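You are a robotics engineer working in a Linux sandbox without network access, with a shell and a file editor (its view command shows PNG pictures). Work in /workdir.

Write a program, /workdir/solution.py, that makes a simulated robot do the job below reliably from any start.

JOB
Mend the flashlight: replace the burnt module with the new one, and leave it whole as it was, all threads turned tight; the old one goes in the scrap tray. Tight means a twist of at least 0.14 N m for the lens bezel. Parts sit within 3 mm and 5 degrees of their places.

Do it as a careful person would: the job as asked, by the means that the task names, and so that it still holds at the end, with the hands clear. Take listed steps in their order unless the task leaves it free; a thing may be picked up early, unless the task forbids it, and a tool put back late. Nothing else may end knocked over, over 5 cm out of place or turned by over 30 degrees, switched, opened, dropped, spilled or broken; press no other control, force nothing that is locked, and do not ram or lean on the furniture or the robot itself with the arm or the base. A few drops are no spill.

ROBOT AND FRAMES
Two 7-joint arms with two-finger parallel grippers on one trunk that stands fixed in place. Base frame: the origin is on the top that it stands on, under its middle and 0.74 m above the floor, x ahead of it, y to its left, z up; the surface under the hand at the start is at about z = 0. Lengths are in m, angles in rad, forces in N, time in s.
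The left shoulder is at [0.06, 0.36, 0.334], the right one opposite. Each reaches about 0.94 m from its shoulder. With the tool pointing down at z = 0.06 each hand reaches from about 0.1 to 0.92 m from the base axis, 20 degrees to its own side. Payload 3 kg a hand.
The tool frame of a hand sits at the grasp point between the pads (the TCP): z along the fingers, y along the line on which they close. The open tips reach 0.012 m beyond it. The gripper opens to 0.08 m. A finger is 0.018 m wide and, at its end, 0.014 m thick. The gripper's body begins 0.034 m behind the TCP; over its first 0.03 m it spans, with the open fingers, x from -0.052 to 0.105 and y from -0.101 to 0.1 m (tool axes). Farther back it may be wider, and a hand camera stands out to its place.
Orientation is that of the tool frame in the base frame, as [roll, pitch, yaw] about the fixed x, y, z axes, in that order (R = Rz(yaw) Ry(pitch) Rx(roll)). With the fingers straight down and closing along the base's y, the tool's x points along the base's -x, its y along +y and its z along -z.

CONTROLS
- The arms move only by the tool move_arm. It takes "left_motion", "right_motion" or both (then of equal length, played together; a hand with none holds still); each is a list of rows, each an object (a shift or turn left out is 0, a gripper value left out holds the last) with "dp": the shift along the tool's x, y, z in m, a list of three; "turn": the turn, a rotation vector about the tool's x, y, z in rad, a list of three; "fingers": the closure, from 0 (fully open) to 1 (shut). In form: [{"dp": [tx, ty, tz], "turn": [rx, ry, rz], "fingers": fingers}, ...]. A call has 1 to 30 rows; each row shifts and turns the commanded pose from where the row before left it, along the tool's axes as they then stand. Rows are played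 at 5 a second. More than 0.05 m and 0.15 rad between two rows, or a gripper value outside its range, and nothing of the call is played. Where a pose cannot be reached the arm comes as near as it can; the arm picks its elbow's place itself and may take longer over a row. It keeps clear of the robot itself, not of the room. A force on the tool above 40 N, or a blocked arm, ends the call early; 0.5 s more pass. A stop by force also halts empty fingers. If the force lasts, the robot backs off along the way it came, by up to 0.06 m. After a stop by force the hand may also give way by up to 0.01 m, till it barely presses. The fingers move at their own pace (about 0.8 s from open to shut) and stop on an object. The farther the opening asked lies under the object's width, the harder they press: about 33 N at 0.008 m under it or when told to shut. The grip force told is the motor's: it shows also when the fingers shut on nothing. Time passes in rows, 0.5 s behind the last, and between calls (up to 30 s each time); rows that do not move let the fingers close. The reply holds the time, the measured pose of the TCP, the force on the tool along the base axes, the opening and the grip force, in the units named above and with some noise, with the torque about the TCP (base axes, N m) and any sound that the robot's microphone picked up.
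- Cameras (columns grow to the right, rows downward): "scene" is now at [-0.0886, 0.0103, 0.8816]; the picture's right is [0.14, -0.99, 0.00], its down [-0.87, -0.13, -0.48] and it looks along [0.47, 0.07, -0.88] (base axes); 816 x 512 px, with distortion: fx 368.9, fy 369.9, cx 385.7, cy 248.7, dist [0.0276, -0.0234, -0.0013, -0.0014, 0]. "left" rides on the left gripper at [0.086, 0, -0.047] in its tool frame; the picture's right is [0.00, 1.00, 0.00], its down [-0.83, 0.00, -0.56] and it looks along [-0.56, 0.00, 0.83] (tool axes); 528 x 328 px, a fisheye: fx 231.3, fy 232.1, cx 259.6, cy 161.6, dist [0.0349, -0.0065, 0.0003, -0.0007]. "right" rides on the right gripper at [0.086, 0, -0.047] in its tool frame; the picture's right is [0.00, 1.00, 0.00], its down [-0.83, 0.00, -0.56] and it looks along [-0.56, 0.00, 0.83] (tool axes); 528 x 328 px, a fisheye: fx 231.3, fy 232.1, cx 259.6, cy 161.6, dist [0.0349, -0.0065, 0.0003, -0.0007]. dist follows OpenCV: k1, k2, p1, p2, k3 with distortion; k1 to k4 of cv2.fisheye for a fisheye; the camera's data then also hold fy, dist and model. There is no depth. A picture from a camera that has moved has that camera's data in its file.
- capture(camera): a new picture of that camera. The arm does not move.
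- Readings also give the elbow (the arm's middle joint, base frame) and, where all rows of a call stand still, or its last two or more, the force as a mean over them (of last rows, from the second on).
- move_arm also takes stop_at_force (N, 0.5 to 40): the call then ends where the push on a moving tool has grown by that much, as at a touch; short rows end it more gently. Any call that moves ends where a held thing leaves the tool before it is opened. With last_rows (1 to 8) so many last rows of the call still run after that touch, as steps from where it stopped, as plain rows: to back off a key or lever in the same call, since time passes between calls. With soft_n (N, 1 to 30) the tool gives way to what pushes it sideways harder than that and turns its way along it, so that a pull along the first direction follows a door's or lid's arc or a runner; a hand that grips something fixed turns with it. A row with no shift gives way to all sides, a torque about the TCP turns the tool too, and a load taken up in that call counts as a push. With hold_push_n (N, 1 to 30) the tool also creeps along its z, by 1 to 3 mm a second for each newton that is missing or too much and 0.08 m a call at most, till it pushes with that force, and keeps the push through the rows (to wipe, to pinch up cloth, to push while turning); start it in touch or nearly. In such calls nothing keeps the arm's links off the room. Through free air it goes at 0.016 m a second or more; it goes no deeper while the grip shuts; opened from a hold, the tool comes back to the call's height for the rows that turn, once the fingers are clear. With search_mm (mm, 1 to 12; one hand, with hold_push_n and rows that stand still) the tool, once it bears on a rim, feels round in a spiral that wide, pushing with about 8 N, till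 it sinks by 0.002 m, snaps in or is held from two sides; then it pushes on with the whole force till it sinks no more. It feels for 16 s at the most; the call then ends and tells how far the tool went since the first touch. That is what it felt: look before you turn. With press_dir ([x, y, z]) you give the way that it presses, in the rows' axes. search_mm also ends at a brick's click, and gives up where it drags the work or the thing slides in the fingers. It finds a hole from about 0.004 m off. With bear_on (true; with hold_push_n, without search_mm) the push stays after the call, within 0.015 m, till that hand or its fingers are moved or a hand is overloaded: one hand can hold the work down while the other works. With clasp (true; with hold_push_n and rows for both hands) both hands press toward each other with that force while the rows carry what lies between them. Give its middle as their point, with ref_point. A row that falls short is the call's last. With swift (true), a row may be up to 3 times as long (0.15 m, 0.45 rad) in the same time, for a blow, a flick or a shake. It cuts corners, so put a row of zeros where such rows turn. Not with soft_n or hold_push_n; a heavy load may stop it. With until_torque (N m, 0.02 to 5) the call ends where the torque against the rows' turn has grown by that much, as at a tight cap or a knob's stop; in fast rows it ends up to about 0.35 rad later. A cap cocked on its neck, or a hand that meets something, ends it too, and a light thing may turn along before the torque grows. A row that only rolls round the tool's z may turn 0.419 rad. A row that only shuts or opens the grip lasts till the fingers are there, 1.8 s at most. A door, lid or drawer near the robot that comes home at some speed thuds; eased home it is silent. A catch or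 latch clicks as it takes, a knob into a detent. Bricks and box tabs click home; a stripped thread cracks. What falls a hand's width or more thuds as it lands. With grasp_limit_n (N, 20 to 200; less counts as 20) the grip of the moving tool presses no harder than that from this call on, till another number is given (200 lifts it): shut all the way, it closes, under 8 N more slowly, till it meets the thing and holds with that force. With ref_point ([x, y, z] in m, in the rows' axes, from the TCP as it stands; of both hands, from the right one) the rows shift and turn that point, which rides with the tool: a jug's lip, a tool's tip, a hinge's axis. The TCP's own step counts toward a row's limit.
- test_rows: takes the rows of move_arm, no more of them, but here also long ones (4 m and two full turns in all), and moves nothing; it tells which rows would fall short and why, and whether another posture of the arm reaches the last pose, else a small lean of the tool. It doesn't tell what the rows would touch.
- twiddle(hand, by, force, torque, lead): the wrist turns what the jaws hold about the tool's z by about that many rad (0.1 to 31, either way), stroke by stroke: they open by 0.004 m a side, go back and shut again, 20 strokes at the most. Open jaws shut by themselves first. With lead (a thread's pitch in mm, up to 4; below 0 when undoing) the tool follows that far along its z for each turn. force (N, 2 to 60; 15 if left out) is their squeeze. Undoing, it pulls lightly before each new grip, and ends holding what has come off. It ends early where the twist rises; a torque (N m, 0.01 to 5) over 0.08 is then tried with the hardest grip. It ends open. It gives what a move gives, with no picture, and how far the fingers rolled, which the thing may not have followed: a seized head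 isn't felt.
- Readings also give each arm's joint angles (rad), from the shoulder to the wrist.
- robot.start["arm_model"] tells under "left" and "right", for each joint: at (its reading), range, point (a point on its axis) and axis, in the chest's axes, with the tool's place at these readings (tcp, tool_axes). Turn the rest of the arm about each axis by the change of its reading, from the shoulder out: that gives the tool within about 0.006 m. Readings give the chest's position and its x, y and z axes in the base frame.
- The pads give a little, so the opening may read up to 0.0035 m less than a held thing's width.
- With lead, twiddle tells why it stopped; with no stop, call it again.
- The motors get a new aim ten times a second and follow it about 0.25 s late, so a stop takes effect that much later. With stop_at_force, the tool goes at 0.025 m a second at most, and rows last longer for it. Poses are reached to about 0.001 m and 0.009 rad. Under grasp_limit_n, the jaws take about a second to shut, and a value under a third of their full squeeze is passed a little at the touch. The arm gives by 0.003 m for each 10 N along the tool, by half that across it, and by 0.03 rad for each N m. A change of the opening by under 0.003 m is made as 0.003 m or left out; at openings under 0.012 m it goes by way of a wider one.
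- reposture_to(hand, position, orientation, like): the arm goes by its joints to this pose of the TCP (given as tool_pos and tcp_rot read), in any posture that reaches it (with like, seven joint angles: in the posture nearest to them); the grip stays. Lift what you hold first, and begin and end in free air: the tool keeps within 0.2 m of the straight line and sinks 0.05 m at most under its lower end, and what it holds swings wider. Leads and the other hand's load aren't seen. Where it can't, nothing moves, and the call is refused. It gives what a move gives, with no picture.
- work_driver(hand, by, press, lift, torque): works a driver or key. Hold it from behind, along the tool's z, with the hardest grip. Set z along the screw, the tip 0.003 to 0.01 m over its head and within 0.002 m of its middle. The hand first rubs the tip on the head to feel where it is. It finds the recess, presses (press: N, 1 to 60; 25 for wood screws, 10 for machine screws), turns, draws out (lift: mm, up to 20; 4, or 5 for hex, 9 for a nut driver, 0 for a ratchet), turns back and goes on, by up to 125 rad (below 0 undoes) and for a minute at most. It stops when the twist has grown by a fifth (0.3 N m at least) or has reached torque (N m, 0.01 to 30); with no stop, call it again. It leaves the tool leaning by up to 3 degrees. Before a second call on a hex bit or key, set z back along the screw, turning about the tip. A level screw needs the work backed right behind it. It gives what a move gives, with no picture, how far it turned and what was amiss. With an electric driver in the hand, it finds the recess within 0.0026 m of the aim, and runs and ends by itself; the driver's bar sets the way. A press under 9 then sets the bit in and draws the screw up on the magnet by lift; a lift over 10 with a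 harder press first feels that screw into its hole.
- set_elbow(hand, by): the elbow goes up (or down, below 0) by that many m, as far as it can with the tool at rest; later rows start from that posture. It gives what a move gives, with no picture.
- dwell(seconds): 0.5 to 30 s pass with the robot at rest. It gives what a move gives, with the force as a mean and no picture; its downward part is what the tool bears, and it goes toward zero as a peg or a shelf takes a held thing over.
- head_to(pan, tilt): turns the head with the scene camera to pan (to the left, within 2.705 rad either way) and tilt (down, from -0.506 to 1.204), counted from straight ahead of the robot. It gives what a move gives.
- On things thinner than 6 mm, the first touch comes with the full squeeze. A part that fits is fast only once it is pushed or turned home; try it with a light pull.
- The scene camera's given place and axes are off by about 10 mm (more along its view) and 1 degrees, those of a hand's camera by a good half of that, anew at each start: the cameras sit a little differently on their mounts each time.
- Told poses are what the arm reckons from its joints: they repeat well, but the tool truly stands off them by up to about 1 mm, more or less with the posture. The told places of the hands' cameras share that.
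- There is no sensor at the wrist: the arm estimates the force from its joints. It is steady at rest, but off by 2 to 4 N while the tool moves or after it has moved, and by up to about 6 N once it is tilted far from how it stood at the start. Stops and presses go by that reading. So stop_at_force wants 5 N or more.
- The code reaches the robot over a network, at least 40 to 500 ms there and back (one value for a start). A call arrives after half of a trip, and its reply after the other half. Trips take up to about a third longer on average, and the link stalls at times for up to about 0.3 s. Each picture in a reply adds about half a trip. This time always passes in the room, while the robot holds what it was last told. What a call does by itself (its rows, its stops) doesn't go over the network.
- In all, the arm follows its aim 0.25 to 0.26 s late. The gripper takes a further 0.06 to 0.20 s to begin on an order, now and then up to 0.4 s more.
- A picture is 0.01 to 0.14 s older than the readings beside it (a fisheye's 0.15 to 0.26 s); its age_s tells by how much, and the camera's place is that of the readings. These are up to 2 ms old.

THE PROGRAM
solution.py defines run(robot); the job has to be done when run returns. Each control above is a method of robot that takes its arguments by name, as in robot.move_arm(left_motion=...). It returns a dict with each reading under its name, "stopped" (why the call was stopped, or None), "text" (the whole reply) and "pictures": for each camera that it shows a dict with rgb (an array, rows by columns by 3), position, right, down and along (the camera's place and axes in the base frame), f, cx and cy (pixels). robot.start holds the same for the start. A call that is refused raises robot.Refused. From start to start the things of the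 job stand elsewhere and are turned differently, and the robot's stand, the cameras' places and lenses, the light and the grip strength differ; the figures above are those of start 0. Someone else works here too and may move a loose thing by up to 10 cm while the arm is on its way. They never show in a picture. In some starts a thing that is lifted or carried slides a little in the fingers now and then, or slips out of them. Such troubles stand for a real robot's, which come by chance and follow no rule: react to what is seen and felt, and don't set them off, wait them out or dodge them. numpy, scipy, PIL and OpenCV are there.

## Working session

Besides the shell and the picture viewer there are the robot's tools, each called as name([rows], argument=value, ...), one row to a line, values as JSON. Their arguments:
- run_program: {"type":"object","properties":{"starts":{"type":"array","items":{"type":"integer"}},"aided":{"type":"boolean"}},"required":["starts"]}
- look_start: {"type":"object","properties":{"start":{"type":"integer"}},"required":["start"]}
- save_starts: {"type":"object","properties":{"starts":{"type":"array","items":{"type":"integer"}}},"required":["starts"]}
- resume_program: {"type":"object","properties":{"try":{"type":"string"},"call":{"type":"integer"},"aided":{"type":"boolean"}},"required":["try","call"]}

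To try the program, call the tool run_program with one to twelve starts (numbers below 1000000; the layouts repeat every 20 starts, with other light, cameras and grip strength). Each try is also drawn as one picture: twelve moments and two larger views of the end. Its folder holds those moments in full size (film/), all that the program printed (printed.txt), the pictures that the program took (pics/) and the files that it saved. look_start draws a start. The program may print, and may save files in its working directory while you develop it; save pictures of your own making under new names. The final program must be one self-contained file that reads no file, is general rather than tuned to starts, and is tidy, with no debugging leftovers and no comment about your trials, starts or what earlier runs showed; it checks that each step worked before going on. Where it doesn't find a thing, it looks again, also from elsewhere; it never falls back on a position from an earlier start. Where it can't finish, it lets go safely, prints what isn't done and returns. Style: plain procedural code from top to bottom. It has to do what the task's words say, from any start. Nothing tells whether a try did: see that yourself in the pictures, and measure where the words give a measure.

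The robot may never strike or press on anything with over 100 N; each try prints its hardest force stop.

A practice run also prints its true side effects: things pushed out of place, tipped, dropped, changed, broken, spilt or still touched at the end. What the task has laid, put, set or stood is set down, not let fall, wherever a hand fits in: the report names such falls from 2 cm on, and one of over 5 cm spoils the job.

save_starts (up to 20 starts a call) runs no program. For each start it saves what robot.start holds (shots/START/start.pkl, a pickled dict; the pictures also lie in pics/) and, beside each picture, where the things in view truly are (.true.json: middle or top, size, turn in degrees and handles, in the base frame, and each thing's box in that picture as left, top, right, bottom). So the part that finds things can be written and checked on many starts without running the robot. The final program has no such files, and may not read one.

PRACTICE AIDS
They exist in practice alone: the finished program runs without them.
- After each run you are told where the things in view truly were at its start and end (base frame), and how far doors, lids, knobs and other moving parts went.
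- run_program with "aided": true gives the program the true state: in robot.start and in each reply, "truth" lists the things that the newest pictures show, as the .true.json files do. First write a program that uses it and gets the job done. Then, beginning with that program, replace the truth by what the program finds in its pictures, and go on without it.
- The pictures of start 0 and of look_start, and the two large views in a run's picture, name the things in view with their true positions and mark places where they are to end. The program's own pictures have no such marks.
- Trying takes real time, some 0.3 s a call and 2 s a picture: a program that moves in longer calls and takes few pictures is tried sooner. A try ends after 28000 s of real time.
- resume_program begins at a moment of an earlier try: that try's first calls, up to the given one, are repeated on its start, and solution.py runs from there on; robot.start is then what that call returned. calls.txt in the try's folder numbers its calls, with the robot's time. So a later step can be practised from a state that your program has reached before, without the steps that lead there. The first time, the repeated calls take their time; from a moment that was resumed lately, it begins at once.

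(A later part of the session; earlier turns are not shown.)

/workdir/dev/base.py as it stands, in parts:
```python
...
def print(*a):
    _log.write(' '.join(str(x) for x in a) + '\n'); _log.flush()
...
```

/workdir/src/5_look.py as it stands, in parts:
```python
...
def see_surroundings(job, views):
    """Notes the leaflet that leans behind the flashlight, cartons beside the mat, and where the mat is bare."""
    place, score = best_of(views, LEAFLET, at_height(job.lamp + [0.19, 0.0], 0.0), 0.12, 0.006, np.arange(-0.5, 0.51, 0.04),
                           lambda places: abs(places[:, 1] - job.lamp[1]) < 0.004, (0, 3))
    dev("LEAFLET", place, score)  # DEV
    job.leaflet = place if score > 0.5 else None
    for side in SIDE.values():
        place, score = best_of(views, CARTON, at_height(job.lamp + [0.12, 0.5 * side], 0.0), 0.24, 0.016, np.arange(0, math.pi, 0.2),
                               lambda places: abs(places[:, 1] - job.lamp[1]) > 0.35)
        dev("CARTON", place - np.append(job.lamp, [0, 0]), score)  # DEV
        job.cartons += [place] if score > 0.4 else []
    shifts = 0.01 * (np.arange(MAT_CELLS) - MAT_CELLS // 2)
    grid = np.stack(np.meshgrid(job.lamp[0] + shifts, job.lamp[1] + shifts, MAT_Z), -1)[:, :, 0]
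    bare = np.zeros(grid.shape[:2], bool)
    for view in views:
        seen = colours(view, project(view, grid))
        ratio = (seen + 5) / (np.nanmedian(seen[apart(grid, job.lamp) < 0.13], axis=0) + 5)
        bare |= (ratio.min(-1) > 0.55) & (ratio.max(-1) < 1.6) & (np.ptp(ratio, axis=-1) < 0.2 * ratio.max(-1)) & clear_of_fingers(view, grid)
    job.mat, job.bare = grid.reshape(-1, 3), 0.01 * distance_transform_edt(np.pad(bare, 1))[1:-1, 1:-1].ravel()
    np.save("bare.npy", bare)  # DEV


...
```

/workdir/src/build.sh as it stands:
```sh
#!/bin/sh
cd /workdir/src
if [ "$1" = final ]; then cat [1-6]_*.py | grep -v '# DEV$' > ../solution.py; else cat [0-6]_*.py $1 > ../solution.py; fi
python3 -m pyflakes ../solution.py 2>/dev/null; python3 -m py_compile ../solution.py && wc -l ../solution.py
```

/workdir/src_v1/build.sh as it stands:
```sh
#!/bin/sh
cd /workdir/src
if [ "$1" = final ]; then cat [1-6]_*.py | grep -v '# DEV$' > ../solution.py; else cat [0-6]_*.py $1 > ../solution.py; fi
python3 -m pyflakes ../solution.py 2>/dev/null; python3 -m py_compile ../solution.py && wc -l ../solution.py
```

run_program(starts=[60,61,62,63,65,66,67,69], aided=true)

```text
start 60: the program ran to its end; ended at 499 s after 252 calls; force stops 0; side effects: none; picture: runs/030_start60/film.png
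truly, at the start (base frame, m): new module middle [0.45, 0.044, 0.013], turned 136.0 degrees; reflector middle [0.325, -0.03, 0.144], turned -90.0 degrees; lens bezel middle [0.325, -0.03, 0.142], turned -90.0 degrees; scrap tray top [0.358, 0.127, 0.006], turned -78.0 degrees; flashlight leaflet middle [0.619, -0.011, 0.135], turned -85.0 degrees; brass thumb nut middle [0.44, 0.34, 0.009], turned -90.0 degrees; carton of reflectors middle [0.59, -0.435, 0.075], turned -94.0 degrees; scrap tray middle [0.358, 0.127, 0.016], turned -78.0 degrees; brass thumb nut middle [0.44, 0.415, 0.009], turned -90.0 degrees; short led strip middle [0.309, 0.312, 0.027], turned 180.0 degrees; short led strip middle [0.309, 0.343, 0.027], turned 180.0 degrees; short led strip middle [0.309, 0.374, 0.027], turned 180.0 degrees; flashlight middle [0.325, -0.03, 0.071], turned -90.0 degrees; short led strip middle [0.309, 0.405, 0.027], turned 180.0 degrees; short led strip middle [0.309, 0.436, 0.027], turned 180.0 degrees
truly, at the end (base frame, m): new module middle [0.325, -0.03, 0.131], turned 56.0 degrees; reflector middle [0.324, -0.03, 0.144], turned -102.0 degrees; lens bezel middle [0.325, -0.03, 0.142], turned -123.0 degrees; burnt module middle [0.358, 0.128, 0.017], turned -100.0 degrees; scrap tray top [0.358, 0.127, 0.006], turned -78.0 degrees; red work lamp middle [0.365, -0.67, 0.028], turned -90.0 degrees; carton of reflectors middle [0.59, -0.435, 0.075], turned -94.0 degrees; pressure bar middle [0.365, 0.492, 0.009], turned 0.0 degrees; jig leaflet middle [0.634, 0.69, 0.135], turned -90.0 degrees; short led strip middle [0.309, 0.436, 0.027], turned 180.0 degrees; yellow work lamp middle [0.365, -0.775, 0.028], turned -90.0 degrees; short led strip middle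 [0.309, 0.405, 0.027], turned 180.0 degrees; brass thumb nut middle [0.44, 0.415, 0.009], turned -90.0 degrees; short led strip middle [0.309, 0.374, 0.027], turned 180.0 degrees
The flashlight is mended and the burnt module is in the scrap tray.

start 61: the program ran to its end; ended at 499 s after 246 calls; force stops 0; side effects: none; picture: runs/030_start61/film.png
truly, at the start (base frame, m): new module middle [0.27, -0.115, 0.013], turned -87.0 degrees; reflector middle [0.325, -0.03, 0.144], turned -90.0 degrees; lens bezel middle [0.325, -0.03, 0.142], turned -90.0 degrees; burnt module middle [0.325, -0.03, 0.131], turned -90.0 degrees; scrap tray top [0.285, 0.129, 0.006], turned -74.0 degrees; carton of reflectors middle [0.59, -0.435, 0.075], turned -94.0 degrees; flashlight leaflet middle [0.544, -0.002, 0.135], turned -88.0 degrees; flashlight middle [0.325, -0.03, 0.071], turned -90.0 degrees; brass thumb nut middle [0.44, 0.34, 0.009], turned -90.0 degrees; brass thumb nut middle [0.44, 0.415, 0.009], turned -90.0 degrees; short led strip middle [0.31, 0.312, 0.027], turned 180.0 degrees; short led strip middle [0.31, 0.343, 0.027], turned 180.0 degrees; short led strip middle [0.31, 0.374, 0.027], turned 180.0 degrees; short led strip middle [0.31, 0.405, 0.027], turned 180.0 degrees; scrap tray middle [0.285, 0.129, 0.016], turned -74.0 degrees
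truly, at the end (base frame, m): new module middle [0.325, -0.03, 0.131], turned -109.0 degrees; reflector middle [0.324, -0.03, 0.144], turned -91.0 degrees; lens bezel middle [0.325, -0.03, 0.142], turned -124.0 degrees; burnt module middle [0.285, 0.129, 0.017], turned -100.0 degrees; scrap tray top [0.285, 0.128, 0.006], turned -74.0 degrees; red work lamp middle [0.365, -0.67, 0.028], turned -90.0 degrees; pressure bar middle [0.365, 0.492, 0.009], turned 0.0 degrees; carton of reflectors middle [0.59, -0.435, 0.075], turned -94.0 degrees; jig leaflet middle [0.634, 0.69, 0.135], turned -90.0 degrees; short led strip middle [0.31, 0.436, 0.027], turned 180.0 degrees; short led strip middle [0.31, 0.405, 0.027], turned 180.0 degrees; yellow work lamp middle [0.365, -0.775, 0.028], turned -90.0 degrees; brass thumb nut middle [0.44, 0.415, 0.009], turned -90.0 degrees; short led strip middle [0.31, 0.374, 0.027], turned 180.0 degrees
The flashlight is mended and the burnt module is in the scrap tray.

start 62: the program ran to its end; ended at 459 s after 252 calls; force stops 0; side effects: none; picture: runs/030_start62/film.png
truly, at the start (base frame, m): new module middle [0.235, 0.075, 0.013], turned 137.0 degrees; reflector middle [0.325, 0.07, 0.144], turned -90.0 degrees; lens bezel middle [0.325, 0.07, 0.142], turned -90.0 degrees; scrap tray top [0.403, -0.079, 0.006], turned -113.0 degrees; flashlight leaflet middle [0.624, 0.053, 0.135], turned -87.0 degrees; carton of reflectors middle [0.59, -0.335, 0.075], turned -94.0 degrees; scrap tray middle [0.403, -0.079, 0.016], turned -113.0 degrees; brass thumb nut middle [0.44, 0.44, 0.009], turned -90.0 degrees; flashlight middle [0.325, 0.07, 0.071], turned -90.0 degrees; brass thumb nut middle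 [0.44, 0.515, 0.009], turned -90.0 degrees; short led strip middle [0.309, 0.412, 0.027], turned 180.0 degrees; short led strip middle [0.309, 0.443, 0.027], turned 180.0 degrees
truly, at the end (base frame, m): reflector middle [0.325, 0.07, 0.144], turned -92.0 degrees; lens bezel middle [0.325, 0.07, 0.142], turned -123.0 degrees; burnt module middle [0.403, -0.079, 0.017], turned -91.0 degrees; scrap tray top [0.403, -0.079, 0.006], turned -113.0 degrees; red work lamp middle [0.365, -0.57, 0.028], turned -90.0 degrees; short led strip middle [0.309, 0.536, 0.027], turned 180.0 degrees; yellow work lamp middle [0.365, -0.675, 0.028], turned -90.0 degrees; short led strip middle [0.309, 0.505, 0.027], turned 180.0 degrees; pressure bar middle [0.365, 0.592, 0.009], turned 0.0 degrees; brass thumb nut middle [0.44, 0.515, 0.009], turned -90.0 degrees; short led strip middle [0.309, 0.474, 0.027], turned 180.0 degrees; short led strip middle [0.309, 0.443, 0.027], turned 180.0 degrees; brass thumb nut middle [0.44, 0.44, 0.009], turned -90.0 degrees; short led strip middle [0.309, 0.412, 0.027], turned 180.0 degrees; jig leaflet middle [0.634, 0.79, 0.135], turned -90.0 degrees; carton of reflectors middle [0.59, -0.335, 0.075], turned -94.0 degrees
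The flashlight is mended and the burnt module is in the scrap tray.

start 63: the program ran to its end; ended at 481 s after 246 calls; force stops 0; side effects: none; picture: runs/030_start63/film.png
truly, at the start (base frame, m): new module middle [0.384, -0.104, 0.013], turned -23.0 degrees; reflector middle [0.325, -0.03, 0.144], turned -90.0 degrees; lens bezel middle [0.325, -0.03, 0.142], turned -90.0 degrees; burnt module middle [0.325, -0.03, 0.131], turned -90.0 degrees; scrap tray top [0.337, 0.153, 0.006], turned -80.0 degrees; brass thumb nut middle [0.44, 0.34, 0.009], turned -90.0 degrees; short led strip middle [0.309, 0.312, 0.027], turned 180.0 degrees; flashlight leaflet middle [0.553, -0.003, 0.135], turned -81.0 degrees; carton of reflectors middle [0.59, -0.435, 0.075], turned -94.0 degrees; scrap tray middle [0.337, 0.153, 0.016], turned -80.0 degrees; short led strip middle [0.309, 0.343, 0.027], turned 180.0 degrees; short led strip middle [0.309, 0.374, 0.027], turned 180.0 degrees; brass thumb nut middle [0.44, 0.415, 0.009], turned -90.0 degrees; short led strip middle [0.309, 0.405, 0.027], turned 180.0 degrees; flashlight middle [0.325, -0.03, 0.071], turned -90.0 degrees; short led strip middle [0.309, 0.436, 0.027], turned 180.0 degrees
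truly, at the end (base frame, m): new module middle [0.325, -0.03, 0.131], turned 94.0 degrees; reflector middle [0.325, -0.03, 0.144], turned -91.0 degrees; lens bezel middle [0.325, -0.03, 0.142], turned -124.0 degrees; burnt module middle [0.337, 0.155, 0.017], turned -109.0 degrees; scrap tray top [0.337, 0.153, 0.006], turned -80.0 degrees; red work lamp middle [0.365, -0.67, 0.028], turned -90.0 degrees; carton of reflectors middle [0.59, -0.435, 0.075], turned -94.0 degrees; pressure bar middle [0.365, 0.492, 0.009], turned 0.0 degrees; jig leaflet middle [0.634, 0.69, 0.135], turned -90.0 degrees; short led strip middle [0.309, 0.436, 0.027], turned 180.0 degrees; yellow work lamp middle [0.365, -0.775, 0.028], turned -90.0 degrees; short led strip middle [0.309, 0.405, 0.027], turned 180.0 degrees; brass thumb nut middle [0.44, 0.415, 0.009], turned -90.0 degrees; short led strip middle [0.309, 0.374, 0.027], turned 180.0 degrees
The flashlight is mended and the burnt module is in the scrap tray.

start 65: the program ran to its end; ended at 431 s after 242 calls; force stops 0; side effects: none; picture: runs/030_start65/film.png
truly, at the start (base frame, m): new module middle [0.435, -0.025, 0.013], turned -78.0 degrees; reflector middle [0.325, -0.03, 0.144], turned -90.0 degrees; lens bezel middle [0.325, -0.03, 0.142], turned -90.0 degrees; burnt module middle [0.325, -0.03, 0.131], turned -90.0 degrees; scrap tray top [0.294, 0.091, 0.006], turned -73.0 degrees; flashlight leaflet middle [0.616, -0.043, 0.135], turned -96.0 degrees; flashlight middle [0.325, -0.03, 0.071], turned -90.0 degrees; carton of reflectors middle [0.59, -0.435, 0.075], turned -94.0 degrees; brass thumb nut middle [0.44, 0.34, 0.009], turned -90.0 degrees; brass thumb nut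 middle [0.44, 0.415, 0.009], turned -90.0 degrees; short led strip middle [0.309, 0.312, 0.027], turned 180.0 degrees; short led strip middle [0.309, 0.343, 0.027], turned 180.0 degrees
truly, at the end (base frame, m): new module middle [0.325, -0.03, 0.131], turned -45.0 degrees; reflector middle [0.324, -0.031, 0.144], turned -90.0 degrees; lens bezel middle [0.325, -0.03, 0.142], turned -121.0 degrees; burnt module middle [0.294, 0.091, 0.017], turned -100.0 degrees; scrap tray top [0.294, 0.091, 0.006], turned -73.0 degrees; red work lamp middle [0.365, -0.67, 0.028], turned -90.0 degrees; pressure bar middle [0.365, 0.492, 0.009], turned 0.0 degrees; jig leaflet middle [0.634, 0.69, 0.135], turned -90.0 degrees; carton of reflectors middle [0.59, -0.435, 0.075], turned -94.0 degrees; short led strip middle [0.309, 0.436, 0.027], turned 180.0 degrees; yellow work lamp middle [0.365, -0.775, 0.028], turned -90.0 degrees; short led strip middle [0.309, 0.405, 0.027], turned 180.0 degrees; brass thumb nut middle [0.44, 0.415, 0.009], turned -90.0 degrees; short led strip middle [0.309, 0.374, 0.027], turned 180.0 degrees
The flashlight is mended and the burnt module is in the scrap tray.

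start 66: the program ran to its end; ended at 463 s after 267 calls; force stops 0; side effects: none; picture: runs/030_start66/film.png
truly, at the start (base frame, m): new module middle [0.272, -0.005, 0.013], turned 54.0 degrees; reflector middle [0.325, 0.07, 0.144], turned -90.0 degrees; lens bezel middle [0.325, 0.07, 0.142], turned -90.0 degrees; burnt module middle [0.325, 0.07, 0.131], turned -90.0 degrees; scrap tray top [0.427, 0.153, 0.006], turned -93.0 degrees; flashlight leaflet middle [0.612, 0.044, 0.135], turned -92.0 degrees; carton of reflectors middle [0.59, -0.335, 0.075], turned -94.0 degrees; brass thumb nut middle [0.44, 0.44, 0.009], turned -90.0 degrees; flashlight middle [0.325, 0.07, 0.071], turned -90.0 degrees; brass thumb nut middle [0.44, 0.515, 0.009], turned -90.0 degrees; short led strip middle [0.31, 0.412, 0.027], turned 180.0 degrees; short led strip middle [0.31, 0.443, 0.027], turned 180.0 degrees
truly, at the end (base frame, m): new module middle [0.325, 0.07, 0.131], turned -148.0 degrees; reflector middle [0.325, 0.07, 0.144], turned -55.0 degrees; lens bezel middle [0.325, 0.07, 0.142], turned -130.0 degrees; burnt module middle [0.429, 0.153, 0.017], turned -116.0 degrees; scrap tray top [0.427, 0.153, 0.006], turned -93.0 degrees; red work lamp middle [0.365, -0.57, 0.028], turned -90.0 degrees; yellow work lamp middle [0.365, -0.675, 0.028], turned -90.0 degrees; short led strip middle [0.31, 0.536, 0.027], turned 180.0 degrees; short led strip middle [0.31, 0.505, 0.027], turned 180.0 degrees; pressure bar middle [0.365, 0.592, 0.009], turned 0.0 degrees; brass thumb nut middle [0.44, 0.515, 0.009], turned -90.0 degrees; short led strip middle [0.31, 0.474, 0.027], turned 180.0 degrees; short led strip middle [0.31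, 0.443, 0.027], turned 180.0 degrees; brass thumb nut middle [0.44, 0.44, 0.009], turned -90.0 degrees; short led strip middle [0.31, 0.412, 0.027], turned 180.0 degrees; jig leaflet middle [0.634, 0.79, 0.135], turned -90.0 degrees
The flashlight is mended and the burnt module is in the scrap tray.

start 67: the program ran to its end; ended at 523 s after 273 calls; force stops 0; side effects: none; picture: runs/030_start67/film.png
truly, at the start (base frame, m): new module middle [0.315, -0.191, 0.013], turned 102.0 degrees; reflector middle [0.325, -0.03, 0.144], turned -90.0 degrees; lens bezel middle [0.325, -0.03, 0.142], turned -90.0 degrees; scrap tray top [0.357, 0.094, 0.006], turned -105.0 degrees; carton of reflectors middle [0.59, -0.435, 0.075], turned -94.0 degrees; flashlight leaflet middle [0.584, -0.001, 0.135], turned -97.0 degrees; scrap tray middle [0.357, 0.094, 0.016], turned -105.0 degrees; flashlight middle [0.325, -0.03, 0.071], turned -90.0 degrees; brass thumb nut middle [0.44, 0.34, 0.009], turned -90.0 degrees; short led strip middle [0.309, 0.312, 0.027], turned 180.0 degrees; brass thumb nut middle [0.44, 0.415, 0.009], turned -90.0 degrees; short led strip middle [0.309, 0.343, 0.027], turned 180.0 degrees
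truly, at the end (base frame, m): new module middle [0.325, -0.03, 0.131], turned 132.0 degrees; reflector middle [0.325, -0.031, 0.144], turned -31.0 degrees; lens bezel middle [0.325, -0.03, 0.142], turned -122.0 degrees; burnt module middle [0.358, 0.094, 0.017], turned 30.0 degrees; scrap tray top [0.357, 0.094, 0.006], turned -105.0 degrees; red work lamp middle [0.365, -0.67, 0.028], turned -90.0 degrees; carton of reflectors middle [0.59, -0.435, 0.075], turned -94.0 degrees; pressure bar middle [0.365, 0.492, 0.009], turned 0.0 degrees; jig leaflet middle [0.634, 0.69, 0.135], turned -90.0 degrees; short led strip middle [0.309, 0.436, 0.027], turned 180.0 degrees; yellow work lamp middle [0.365, -0.775, 0.028], turned -90.0 degrees; short led strip middle [0.309, 0.405, 0.027], turned 180.0 degrees; brass thumb nut middle [0.44, 0.415, 0.009], turned -90.0 degrees; short led strip middle [0.309, 0.374, 0.027], turned 180.0 degrees
The flashlight is mended and the burnt module is in the scrap tray.

start 69: the program ran to its end; ended at 482 s after 253 calls; force stops 0; side effects: none; picture: runs/030_start69/film.png
truly, at the start (base frame, m): new module middle [0.282, -0.056, 0.013], turned 17.0 degrees; reflector middle [0.325, 0.02, 0.144], turned -90.0 degrees; lens bezel middle [0.325, 0.02, 0.142], turned -90.0 degrees; burnt module middle [0.325, 0.02, 0.131], turned -90.0 degrees; scrap tray top [0.374, 0.172, 0.006], turned -96.0 degrees; carton of reflectors middle [0.59, -0.385, 0.075], turned -94.0 degrees; flashlight leaflet middle [0.576, 0.006, 0.135], turned -93.0 degrees; brass thumb nut middle [0.44, 0.39, 0.009], turned -90.0 degrees; scrap tray middle [0.374, 0.172, 0.016], turned -96.0 degrees; short led strip middle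 [0.309, 0.362, 0.027], turned 180.0 degrees; short led strip middle [0.309, 0.393, 0.027], turned 180.0 degrees; flashlight middle [0.325, 0.02, 0.071], turned -90.0 degrees; short led strip middle [0.309, 0.424, 0.027], turned 180.0 degrees; brass thumb nut middle [0.44, 0.465, 0.009], turned -90.0 degrees
truly, at the end (base frame, m): new module middle [0.325, 0.02, 0.131], turned 17.0 degrees; reflector middle [0.325, 0.02, 0.144], turned -93.0 degrees; lens bezel middle [0.325, 0.02, 0.142], turned -123.0 degrees; burnt module middle [0.374, 0.173, 0.017], turned -70.0 degrees; scrap tray top [0.374, 0.172, 0.006], turned -96.0 degrees; red work lamp middle [0.365, -0.62, 0.028], turned -90.0 degrees; pressure bar middle [0.365, 0.542, 0.009], turned 0.0 degrees; short led strip middle [0.309, 0.486, 0.027], turned 180.0 degrees; yellow work lamp middle [0.365, -0.725, 0.028], turned -90.0 degrees; short led strip middle [0.309, 0.455, 0.027], turned 180.0 degrees; brass thumb nut middle [0.44, 0.465, 0.009], turned -90.0 degrees; short led strip middle [0.309, 0.424, 0.027], turned 180.0 degrees; jig leaflet middle [0.634, 0.74, 0.135], turned -90.0 degrees; carton of reflectors middle [0.59, -0.385, 0.075], turned -94.0 degrees; short led strip middle [0.309, 0.393, 0.027], turned 180.0 degrees; brass thumb nut middle [0.44, 0.39, 0.009], turned -90.0 degrees
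The flashlight is mended and the burnt module is in the scrap tray.
```

```bash
cd /workdir/dev; python3 summ.py 030 2>&1 | cut -c1-190 | head -60
```

```text
030_start60 | stop18.97 ; T0.73/0.75
030_start61 | stop18.94 ; T0.75/0.71
030_start62 | stop19.09 ; T0.78/0.81
030_start63 | stop18.93 ; T0.73/0.81
030_start65 | stop18.92 ; T0.74/0.70
030_start66 | MOVED reflector [ 0.2759 -0.1195 0.016 ] [ 0.2916 -0.1183 0.016 ] ; MOVED reflector [ 0.2916 -0.1183 0.016 ] [ 0.3589 -0.1113 0.016 ] ; stop18.91 ; T0.79/0.77
030_start67 | stop19.11 ; T0.78/0.77
030_start69 | stop19.09 ; T0.86/0.73
carton false               n=  8 [0.25 0.25 0.32 0.33 0.34]
carton true                n=  8 [0.39 0.42 0.47 0.5  0.52]
down mm bezel              n= 16 [-1.8  -0.55  0.1   0.5   0.8 ]
down mm burnt              n=  8 [-0.4  -0.4  -0.15  1.03  2.5 ]
down mm new                n=  8 [-0.3  -0.16  0.2   0.84  1.4 ]
down mm reflector          n= 16 [-1.   -0.95 -0.2   0.5   0.6 ]
lamp                       n=  8 [0.81 0.82 0.86 0.92 0.92]
leaflet                    n=  8 [0.86 0.86 0.89 0.94 0.96]
merit BRING                n= 50 [ 2.1   4.5  25.15 29.9  30.  ]
merit PUT                  n= 48 [-1.3   3.53 25.45 29.76 30.  ]
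mount q                    n= 16 [0.87 0.87 0.94 0.96 0.97]
proud                      n=  8 [-0.7  -0.42  0.2   0.42  0.7 ]
risen                      n=  8 [4.2  4.34 4.85 5.33 5.4 ]
room BRING                 n= 50 [ 4.5   4.5  28.5  34.14 43.8 ]
room PUT                   n= 48 [ 4.5   4.5  28.5  34.01 44.8 ]
seated bezel score         n=  8 [0.89 0.94 0.99 1.   1.  ]
seated new score           n=  8 [0.78 0.79 0.8  0.83 0.84]
seated reflector score     n=  8 [0.7  0.73 0.79 0.97 0.99]
see bezel near             n= 16 [0.63 0.74 0.79 0.83 0.85]
see bezel wide             n=  4 [0.63 0.66 0.74 0.77 0.78]
see new near               n=  8 [0.95 0.95 0.98 0.99 0.99]
see new wide               n=  8 [0.63 0.69 0.78 0.81 0.85]
see reflector near         n= 18 [0.06 0.71 0.98 1.   1.  ]
see reflector wide         n=  2 [0.98 0.98 0.99 0.99 1.  ]
tight drop                 n=  8 [0.7  0.71 0.76 0.81 0.81]
tight rise                 n=  8 [0.73 0.73 0.76 0.81 0.86]
tray                       n= 16 [0.96 0.97 0.99 1.   1.  ]
turned                     n=  8 [18.91 18.92 18.95 19.1  19.11]
```

```bash
cd /workdir; grep -h -E '^(TIGHTEN|PROUD|RISEN)' runs/030_*/log.txt | paste - - - | cut -c1-120; grep -h -E '^TURNED' runs/030_start60/log.txt | cut -c1-120; grep -B14 -A3 '^TIGHTEN' runs/030_start60/log.txt | cut -c1-100; ls /workdir /workdir/runs/030_start60
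```

```text
RISEN 0.1414 0.0049	TIGHTEN 0.73 0.75	PROUD 0.0002
RISEN 0.1413 0.0048	TIGHTEN 0.75 0.71	PROUD 0.0001
RISEN 0.1443 0.0044	TIGHTEN 0.78 0.81	PROUD -0.0003
RISEN 0.1408 0.0053	TIGHTEN 0.73 0.81	PROUD 0.0002
RISEN 0.1412 0.0049	TIGHTEN 0.74 0.7	PROUD 0.0003
RISEN 0.1432 0.0048	TIGHTEN 0.79 0.77	PROUD -0.0007
RISEN 0.1413 0.0042	TIGHTEN 0.78 0.77	PROUD 0.0003
RISEN 0.1438 0.0054	TIGHTEN 0.86 0.73	PROUD 0.0007
TURNED 4.1059 None
TURNED 8.2218 None
TURNED 12.3235 None
TURNED 16.4286 None
TURNED 18.9679 stopped in row 27 (left hand): the torque grew by the amount asked; the commanded pose is now the measure
   mv l 465.7 [0.3251, -0.0309, 0.1487] F [0.1, 1.4, 1.1] Mz 0.02 w 0.055 q [0.4, 0.1, 0.6, 2.5, -0.
TURNED 18.9679 stopped in row 27 (left hand): the torque grew by the amount asked; the commanded pos
   mv l 467.0 [0.3251, -0.0309, 0.1487] F [-0.4, 0.3, 1.1] Mz 0.05 w 0.0722 q [0.4, 0.1, 0.6, 2.5, -
   mv l 469.0 [0.325, -0.0308, 0.1486] F [-0.6, 0.8, 1.1] Mz 0.05 w 0.055 q [0.4, 0.1, 0.6, 2.5, -0.
   mv l 470.1 [0.325, -0.0307, 0.1486] F [-0.3, 0.8, 1.3] Mz 0.07 w 0.055 q [0.4, 0.1, 0.6, 2.5, -0.
   mv l 471.2 [0.325, -0.0307, 0.1486] F [-0.5, 1.0, 1.0] Mz 0.11 w 0.055 q [0.4, 0.1, 0.6, 2.5, -0.
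   mv l 472.4 [0.3249, -0.0306, 0.1485] F [-0.8, 1.2, 0.6] Mz 0.14 w 0.055 q [0.4, 0.1, 0.6, 2.5, -0
   mv l 473.5 [0.3247, -0.0312, 0.1486] F [-0.8, 2.1, 0.7] Mz 0.13 w 0.055 q [0.4, 0.1, 0.6, 2.5, -0
   mv l 474.6 [0.3246, -0.031, 0.1486] F [-1.0, 1.5, 0.5] Mz 0.2 w 0.055 q [0.4, 0.1, 0.6, 2.5, -0.1
   mv l 475.7 [0.3246, -0.0309, 0.1486] F [-0.4, 1.3, 0.6] Mz 0.28 w 0.055 q [0.4, 0.1, 0.6, 2.5, -0
   mv l 476.8 [0.3246, -0.0309, 0.1486] F [-0.5, 1.5, 0.6] Mz 0.24 w 0.055 q [0.4, 0.1, 0.6, 2.5, -0
   mv l 478.0 [0.3244, -0.0308, 0.1487] F [-0.3, 1.4, 0.3] Mz 0.43 w 0.055 q [0.4, 0.1, 0.6, 2.5, -0
   mv l 479.1 [0.3245, -0.0307, 0.1486] F [-0.5, 1.0, 0.3] Mz 0.78 w 0.055 q [0.4, 0.1, 0.6, 2.5, -0
   mv l 480.3 [0.3244, -0.0307, 0.1486] F [0.1, 1.1, 0.3] Mz 0.03 w 0.0722 q [0.4, 0.1, 0.6, 2.5, -0
TIGHTEN 0.73 0.75
   mv l 481.6 [0.3244, -0.0307, 0.1485] F [0.0, 1.1, 0.4] Mz 0.03 w 0.0801 q [0.4, 0.1, 0.6, 2.5, -0
   mv l 483.7 [0.325, -0.0309, 0.225] F [-0.7, 0.3, -0.4] Mz 0.08 w 0.0801 q [0.4, -0.1, 0.6, 2.5, 0
   mv l 486.1 [0.324, -0.0309, 0.2253] F [0.2, 0.8, 1.0] Mz 0.2 w 0.0801 q [0.3, -0.1, 0.6, 2.5, 0.1
/workdir:
__pycache__
dev
my
pics
runs
shots
solution.py
src
src_v1
start0

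/workdir/runs/030_start60:
bare.npy
calls.txt
film
film.png
log.txt
meta.pkl
pics
printed.txt
solution.py
```

```bash
cd /workdir; python3 - <<'EOF'
import glob,re,numpy as np
T,F=[],[]
for f in sorted(glob.glob('runs/0[123]*/log.txt')):
    if int(f[5:8])<18: continue
    for l in open(f):
        if l.startswith('CARTON'):
            v=[float(x) for x in re.findall(r'-?\d+\.?\d*(?:e-?\d+)?',l)]
            (T if abs(v[0]-0.265)<0.04 and abs(v[1]+0.405)<0.04 else F).append((round(v[-1],2),round(v[0],2),round(v[1],2),f[5:16]))
print(len(T),sorted(T)[:8]); print(len(F),sorted(F)[-8:]); print([x for x in F if x[2]<0])
EOF
```

```text
41 [(0.39, 0.27, -0.4, '030_start61'), (0.43, 0.27, -0.41, '030_start63'), (0.44, 0.27, -0.41, '030_start60'), (0.45, 0.26, -0.41, '019_start45'), (0.45, 0.27, -0.41, '023_start13'), (0.45, 0.27, -0.41, '023_start8/'), (0.45, 0.27, -0.4, '019_start40'), (0.45, 0.27, -0.4, '019_start49')]
41 [(0.33, -0.01, 0.45, '019_start45'), (0.33, -0.01, 0.45, '019_start52'), (0.33, -0.01, 0.45, '024_start27'), (0.33, -0.01, 0.45, '030_start63'), (0.34, -0.04, 0.44, '019_start49'), (0.34, -0.03, 0.45, '030_start62'), (0.35, -0.03, 0.45, '022_start22'), (0.35, -0.03, 0.45, '023_start11')]
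[]
```

```bash
cd /workdir/src; sed -i 's/job.cartons += \[place\] if score > 0.4 else \[\]/job.cartons += [place] if score > 0.36 else []/' 5_look.py; ./build.sh final; awk 'length>130{print NR": "length": "$0}' ../solution.py; grep -n -i -E 'dev\b|truth|trial|start[0-9]|pickle|open\(|np\.save' ../solution.py; python3 -m pyflakes --version
```

```text
1042 ../solution.py
111: 141:         after = tool_axes(yaw_now + done * sweep, lean_now + done * (lean - lean_now)) @ Rotation.from_rotvec((done - 1) * askew).as_matrix()
378: 139:         return np.concatenate([0.3 * unknown] + [misfit(view, outline, place(unknown), edges) for view, pair in zip(views(unknown), traced)
647: 143:         places = [search(view, LAMP, at_height(job.lamp, 0.0), 0.05, 0.003, job.holder_yaw + np.arange(-0.2, 0.21, 0.1)) for view in overviews]
682: 133:         place, score = best_of(views, CARTON, at_height(job.lamp + [0.12, 0.5 * side], 0.0), 0.24, 0.016, np.arange(0, math.pi, 0.2),
691: 142:         bare |= (ratio.min(-1) > 0.55) & (ratio.max(-1) < 1.6) & (np.ptp(ratio, axis=-1) < 0.2 * ratio.max(-1)) & clear_of_fingers(view, grid)
732: 138:     score, middle, top = fit_cylinder(job, [view], name, job.parts[name], 0.016, [spin(turn) @ job.tops[name] for turn in (-0.2, 0, 0.2)])
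748: 153:     fits = [fit_cylinder(job, views, name, point, PARTS[name].radius + 0.014, tops) for tops in ([UP], [np.append(way, 0.0) for way in circle(24)[:12]])]
750: 144:     right_way = top[:2] @ job.tops[name][:2] + sum(match_mark(view, name, middle, top) - match_mark(view, name, middle, -top) for view in views)
996: 132:         stopped = roll(job, hand, STROKE, z - lead - 0.0005, 0.25 if turned + STROKE < THREAD_ANGLE - 1 else 0.1, until_torque=0.45)
1024: 191:     job = SimpleNamespace(robot=robot, reading=robot.start, mounts={}, first_views={}, lamp=None, lamp_for={}, parts={}, tops=dict.fromkeys(PARTS, UP), cartons=[], failed_poses=[], held=None)
python3.13: No module named pyflakes
```

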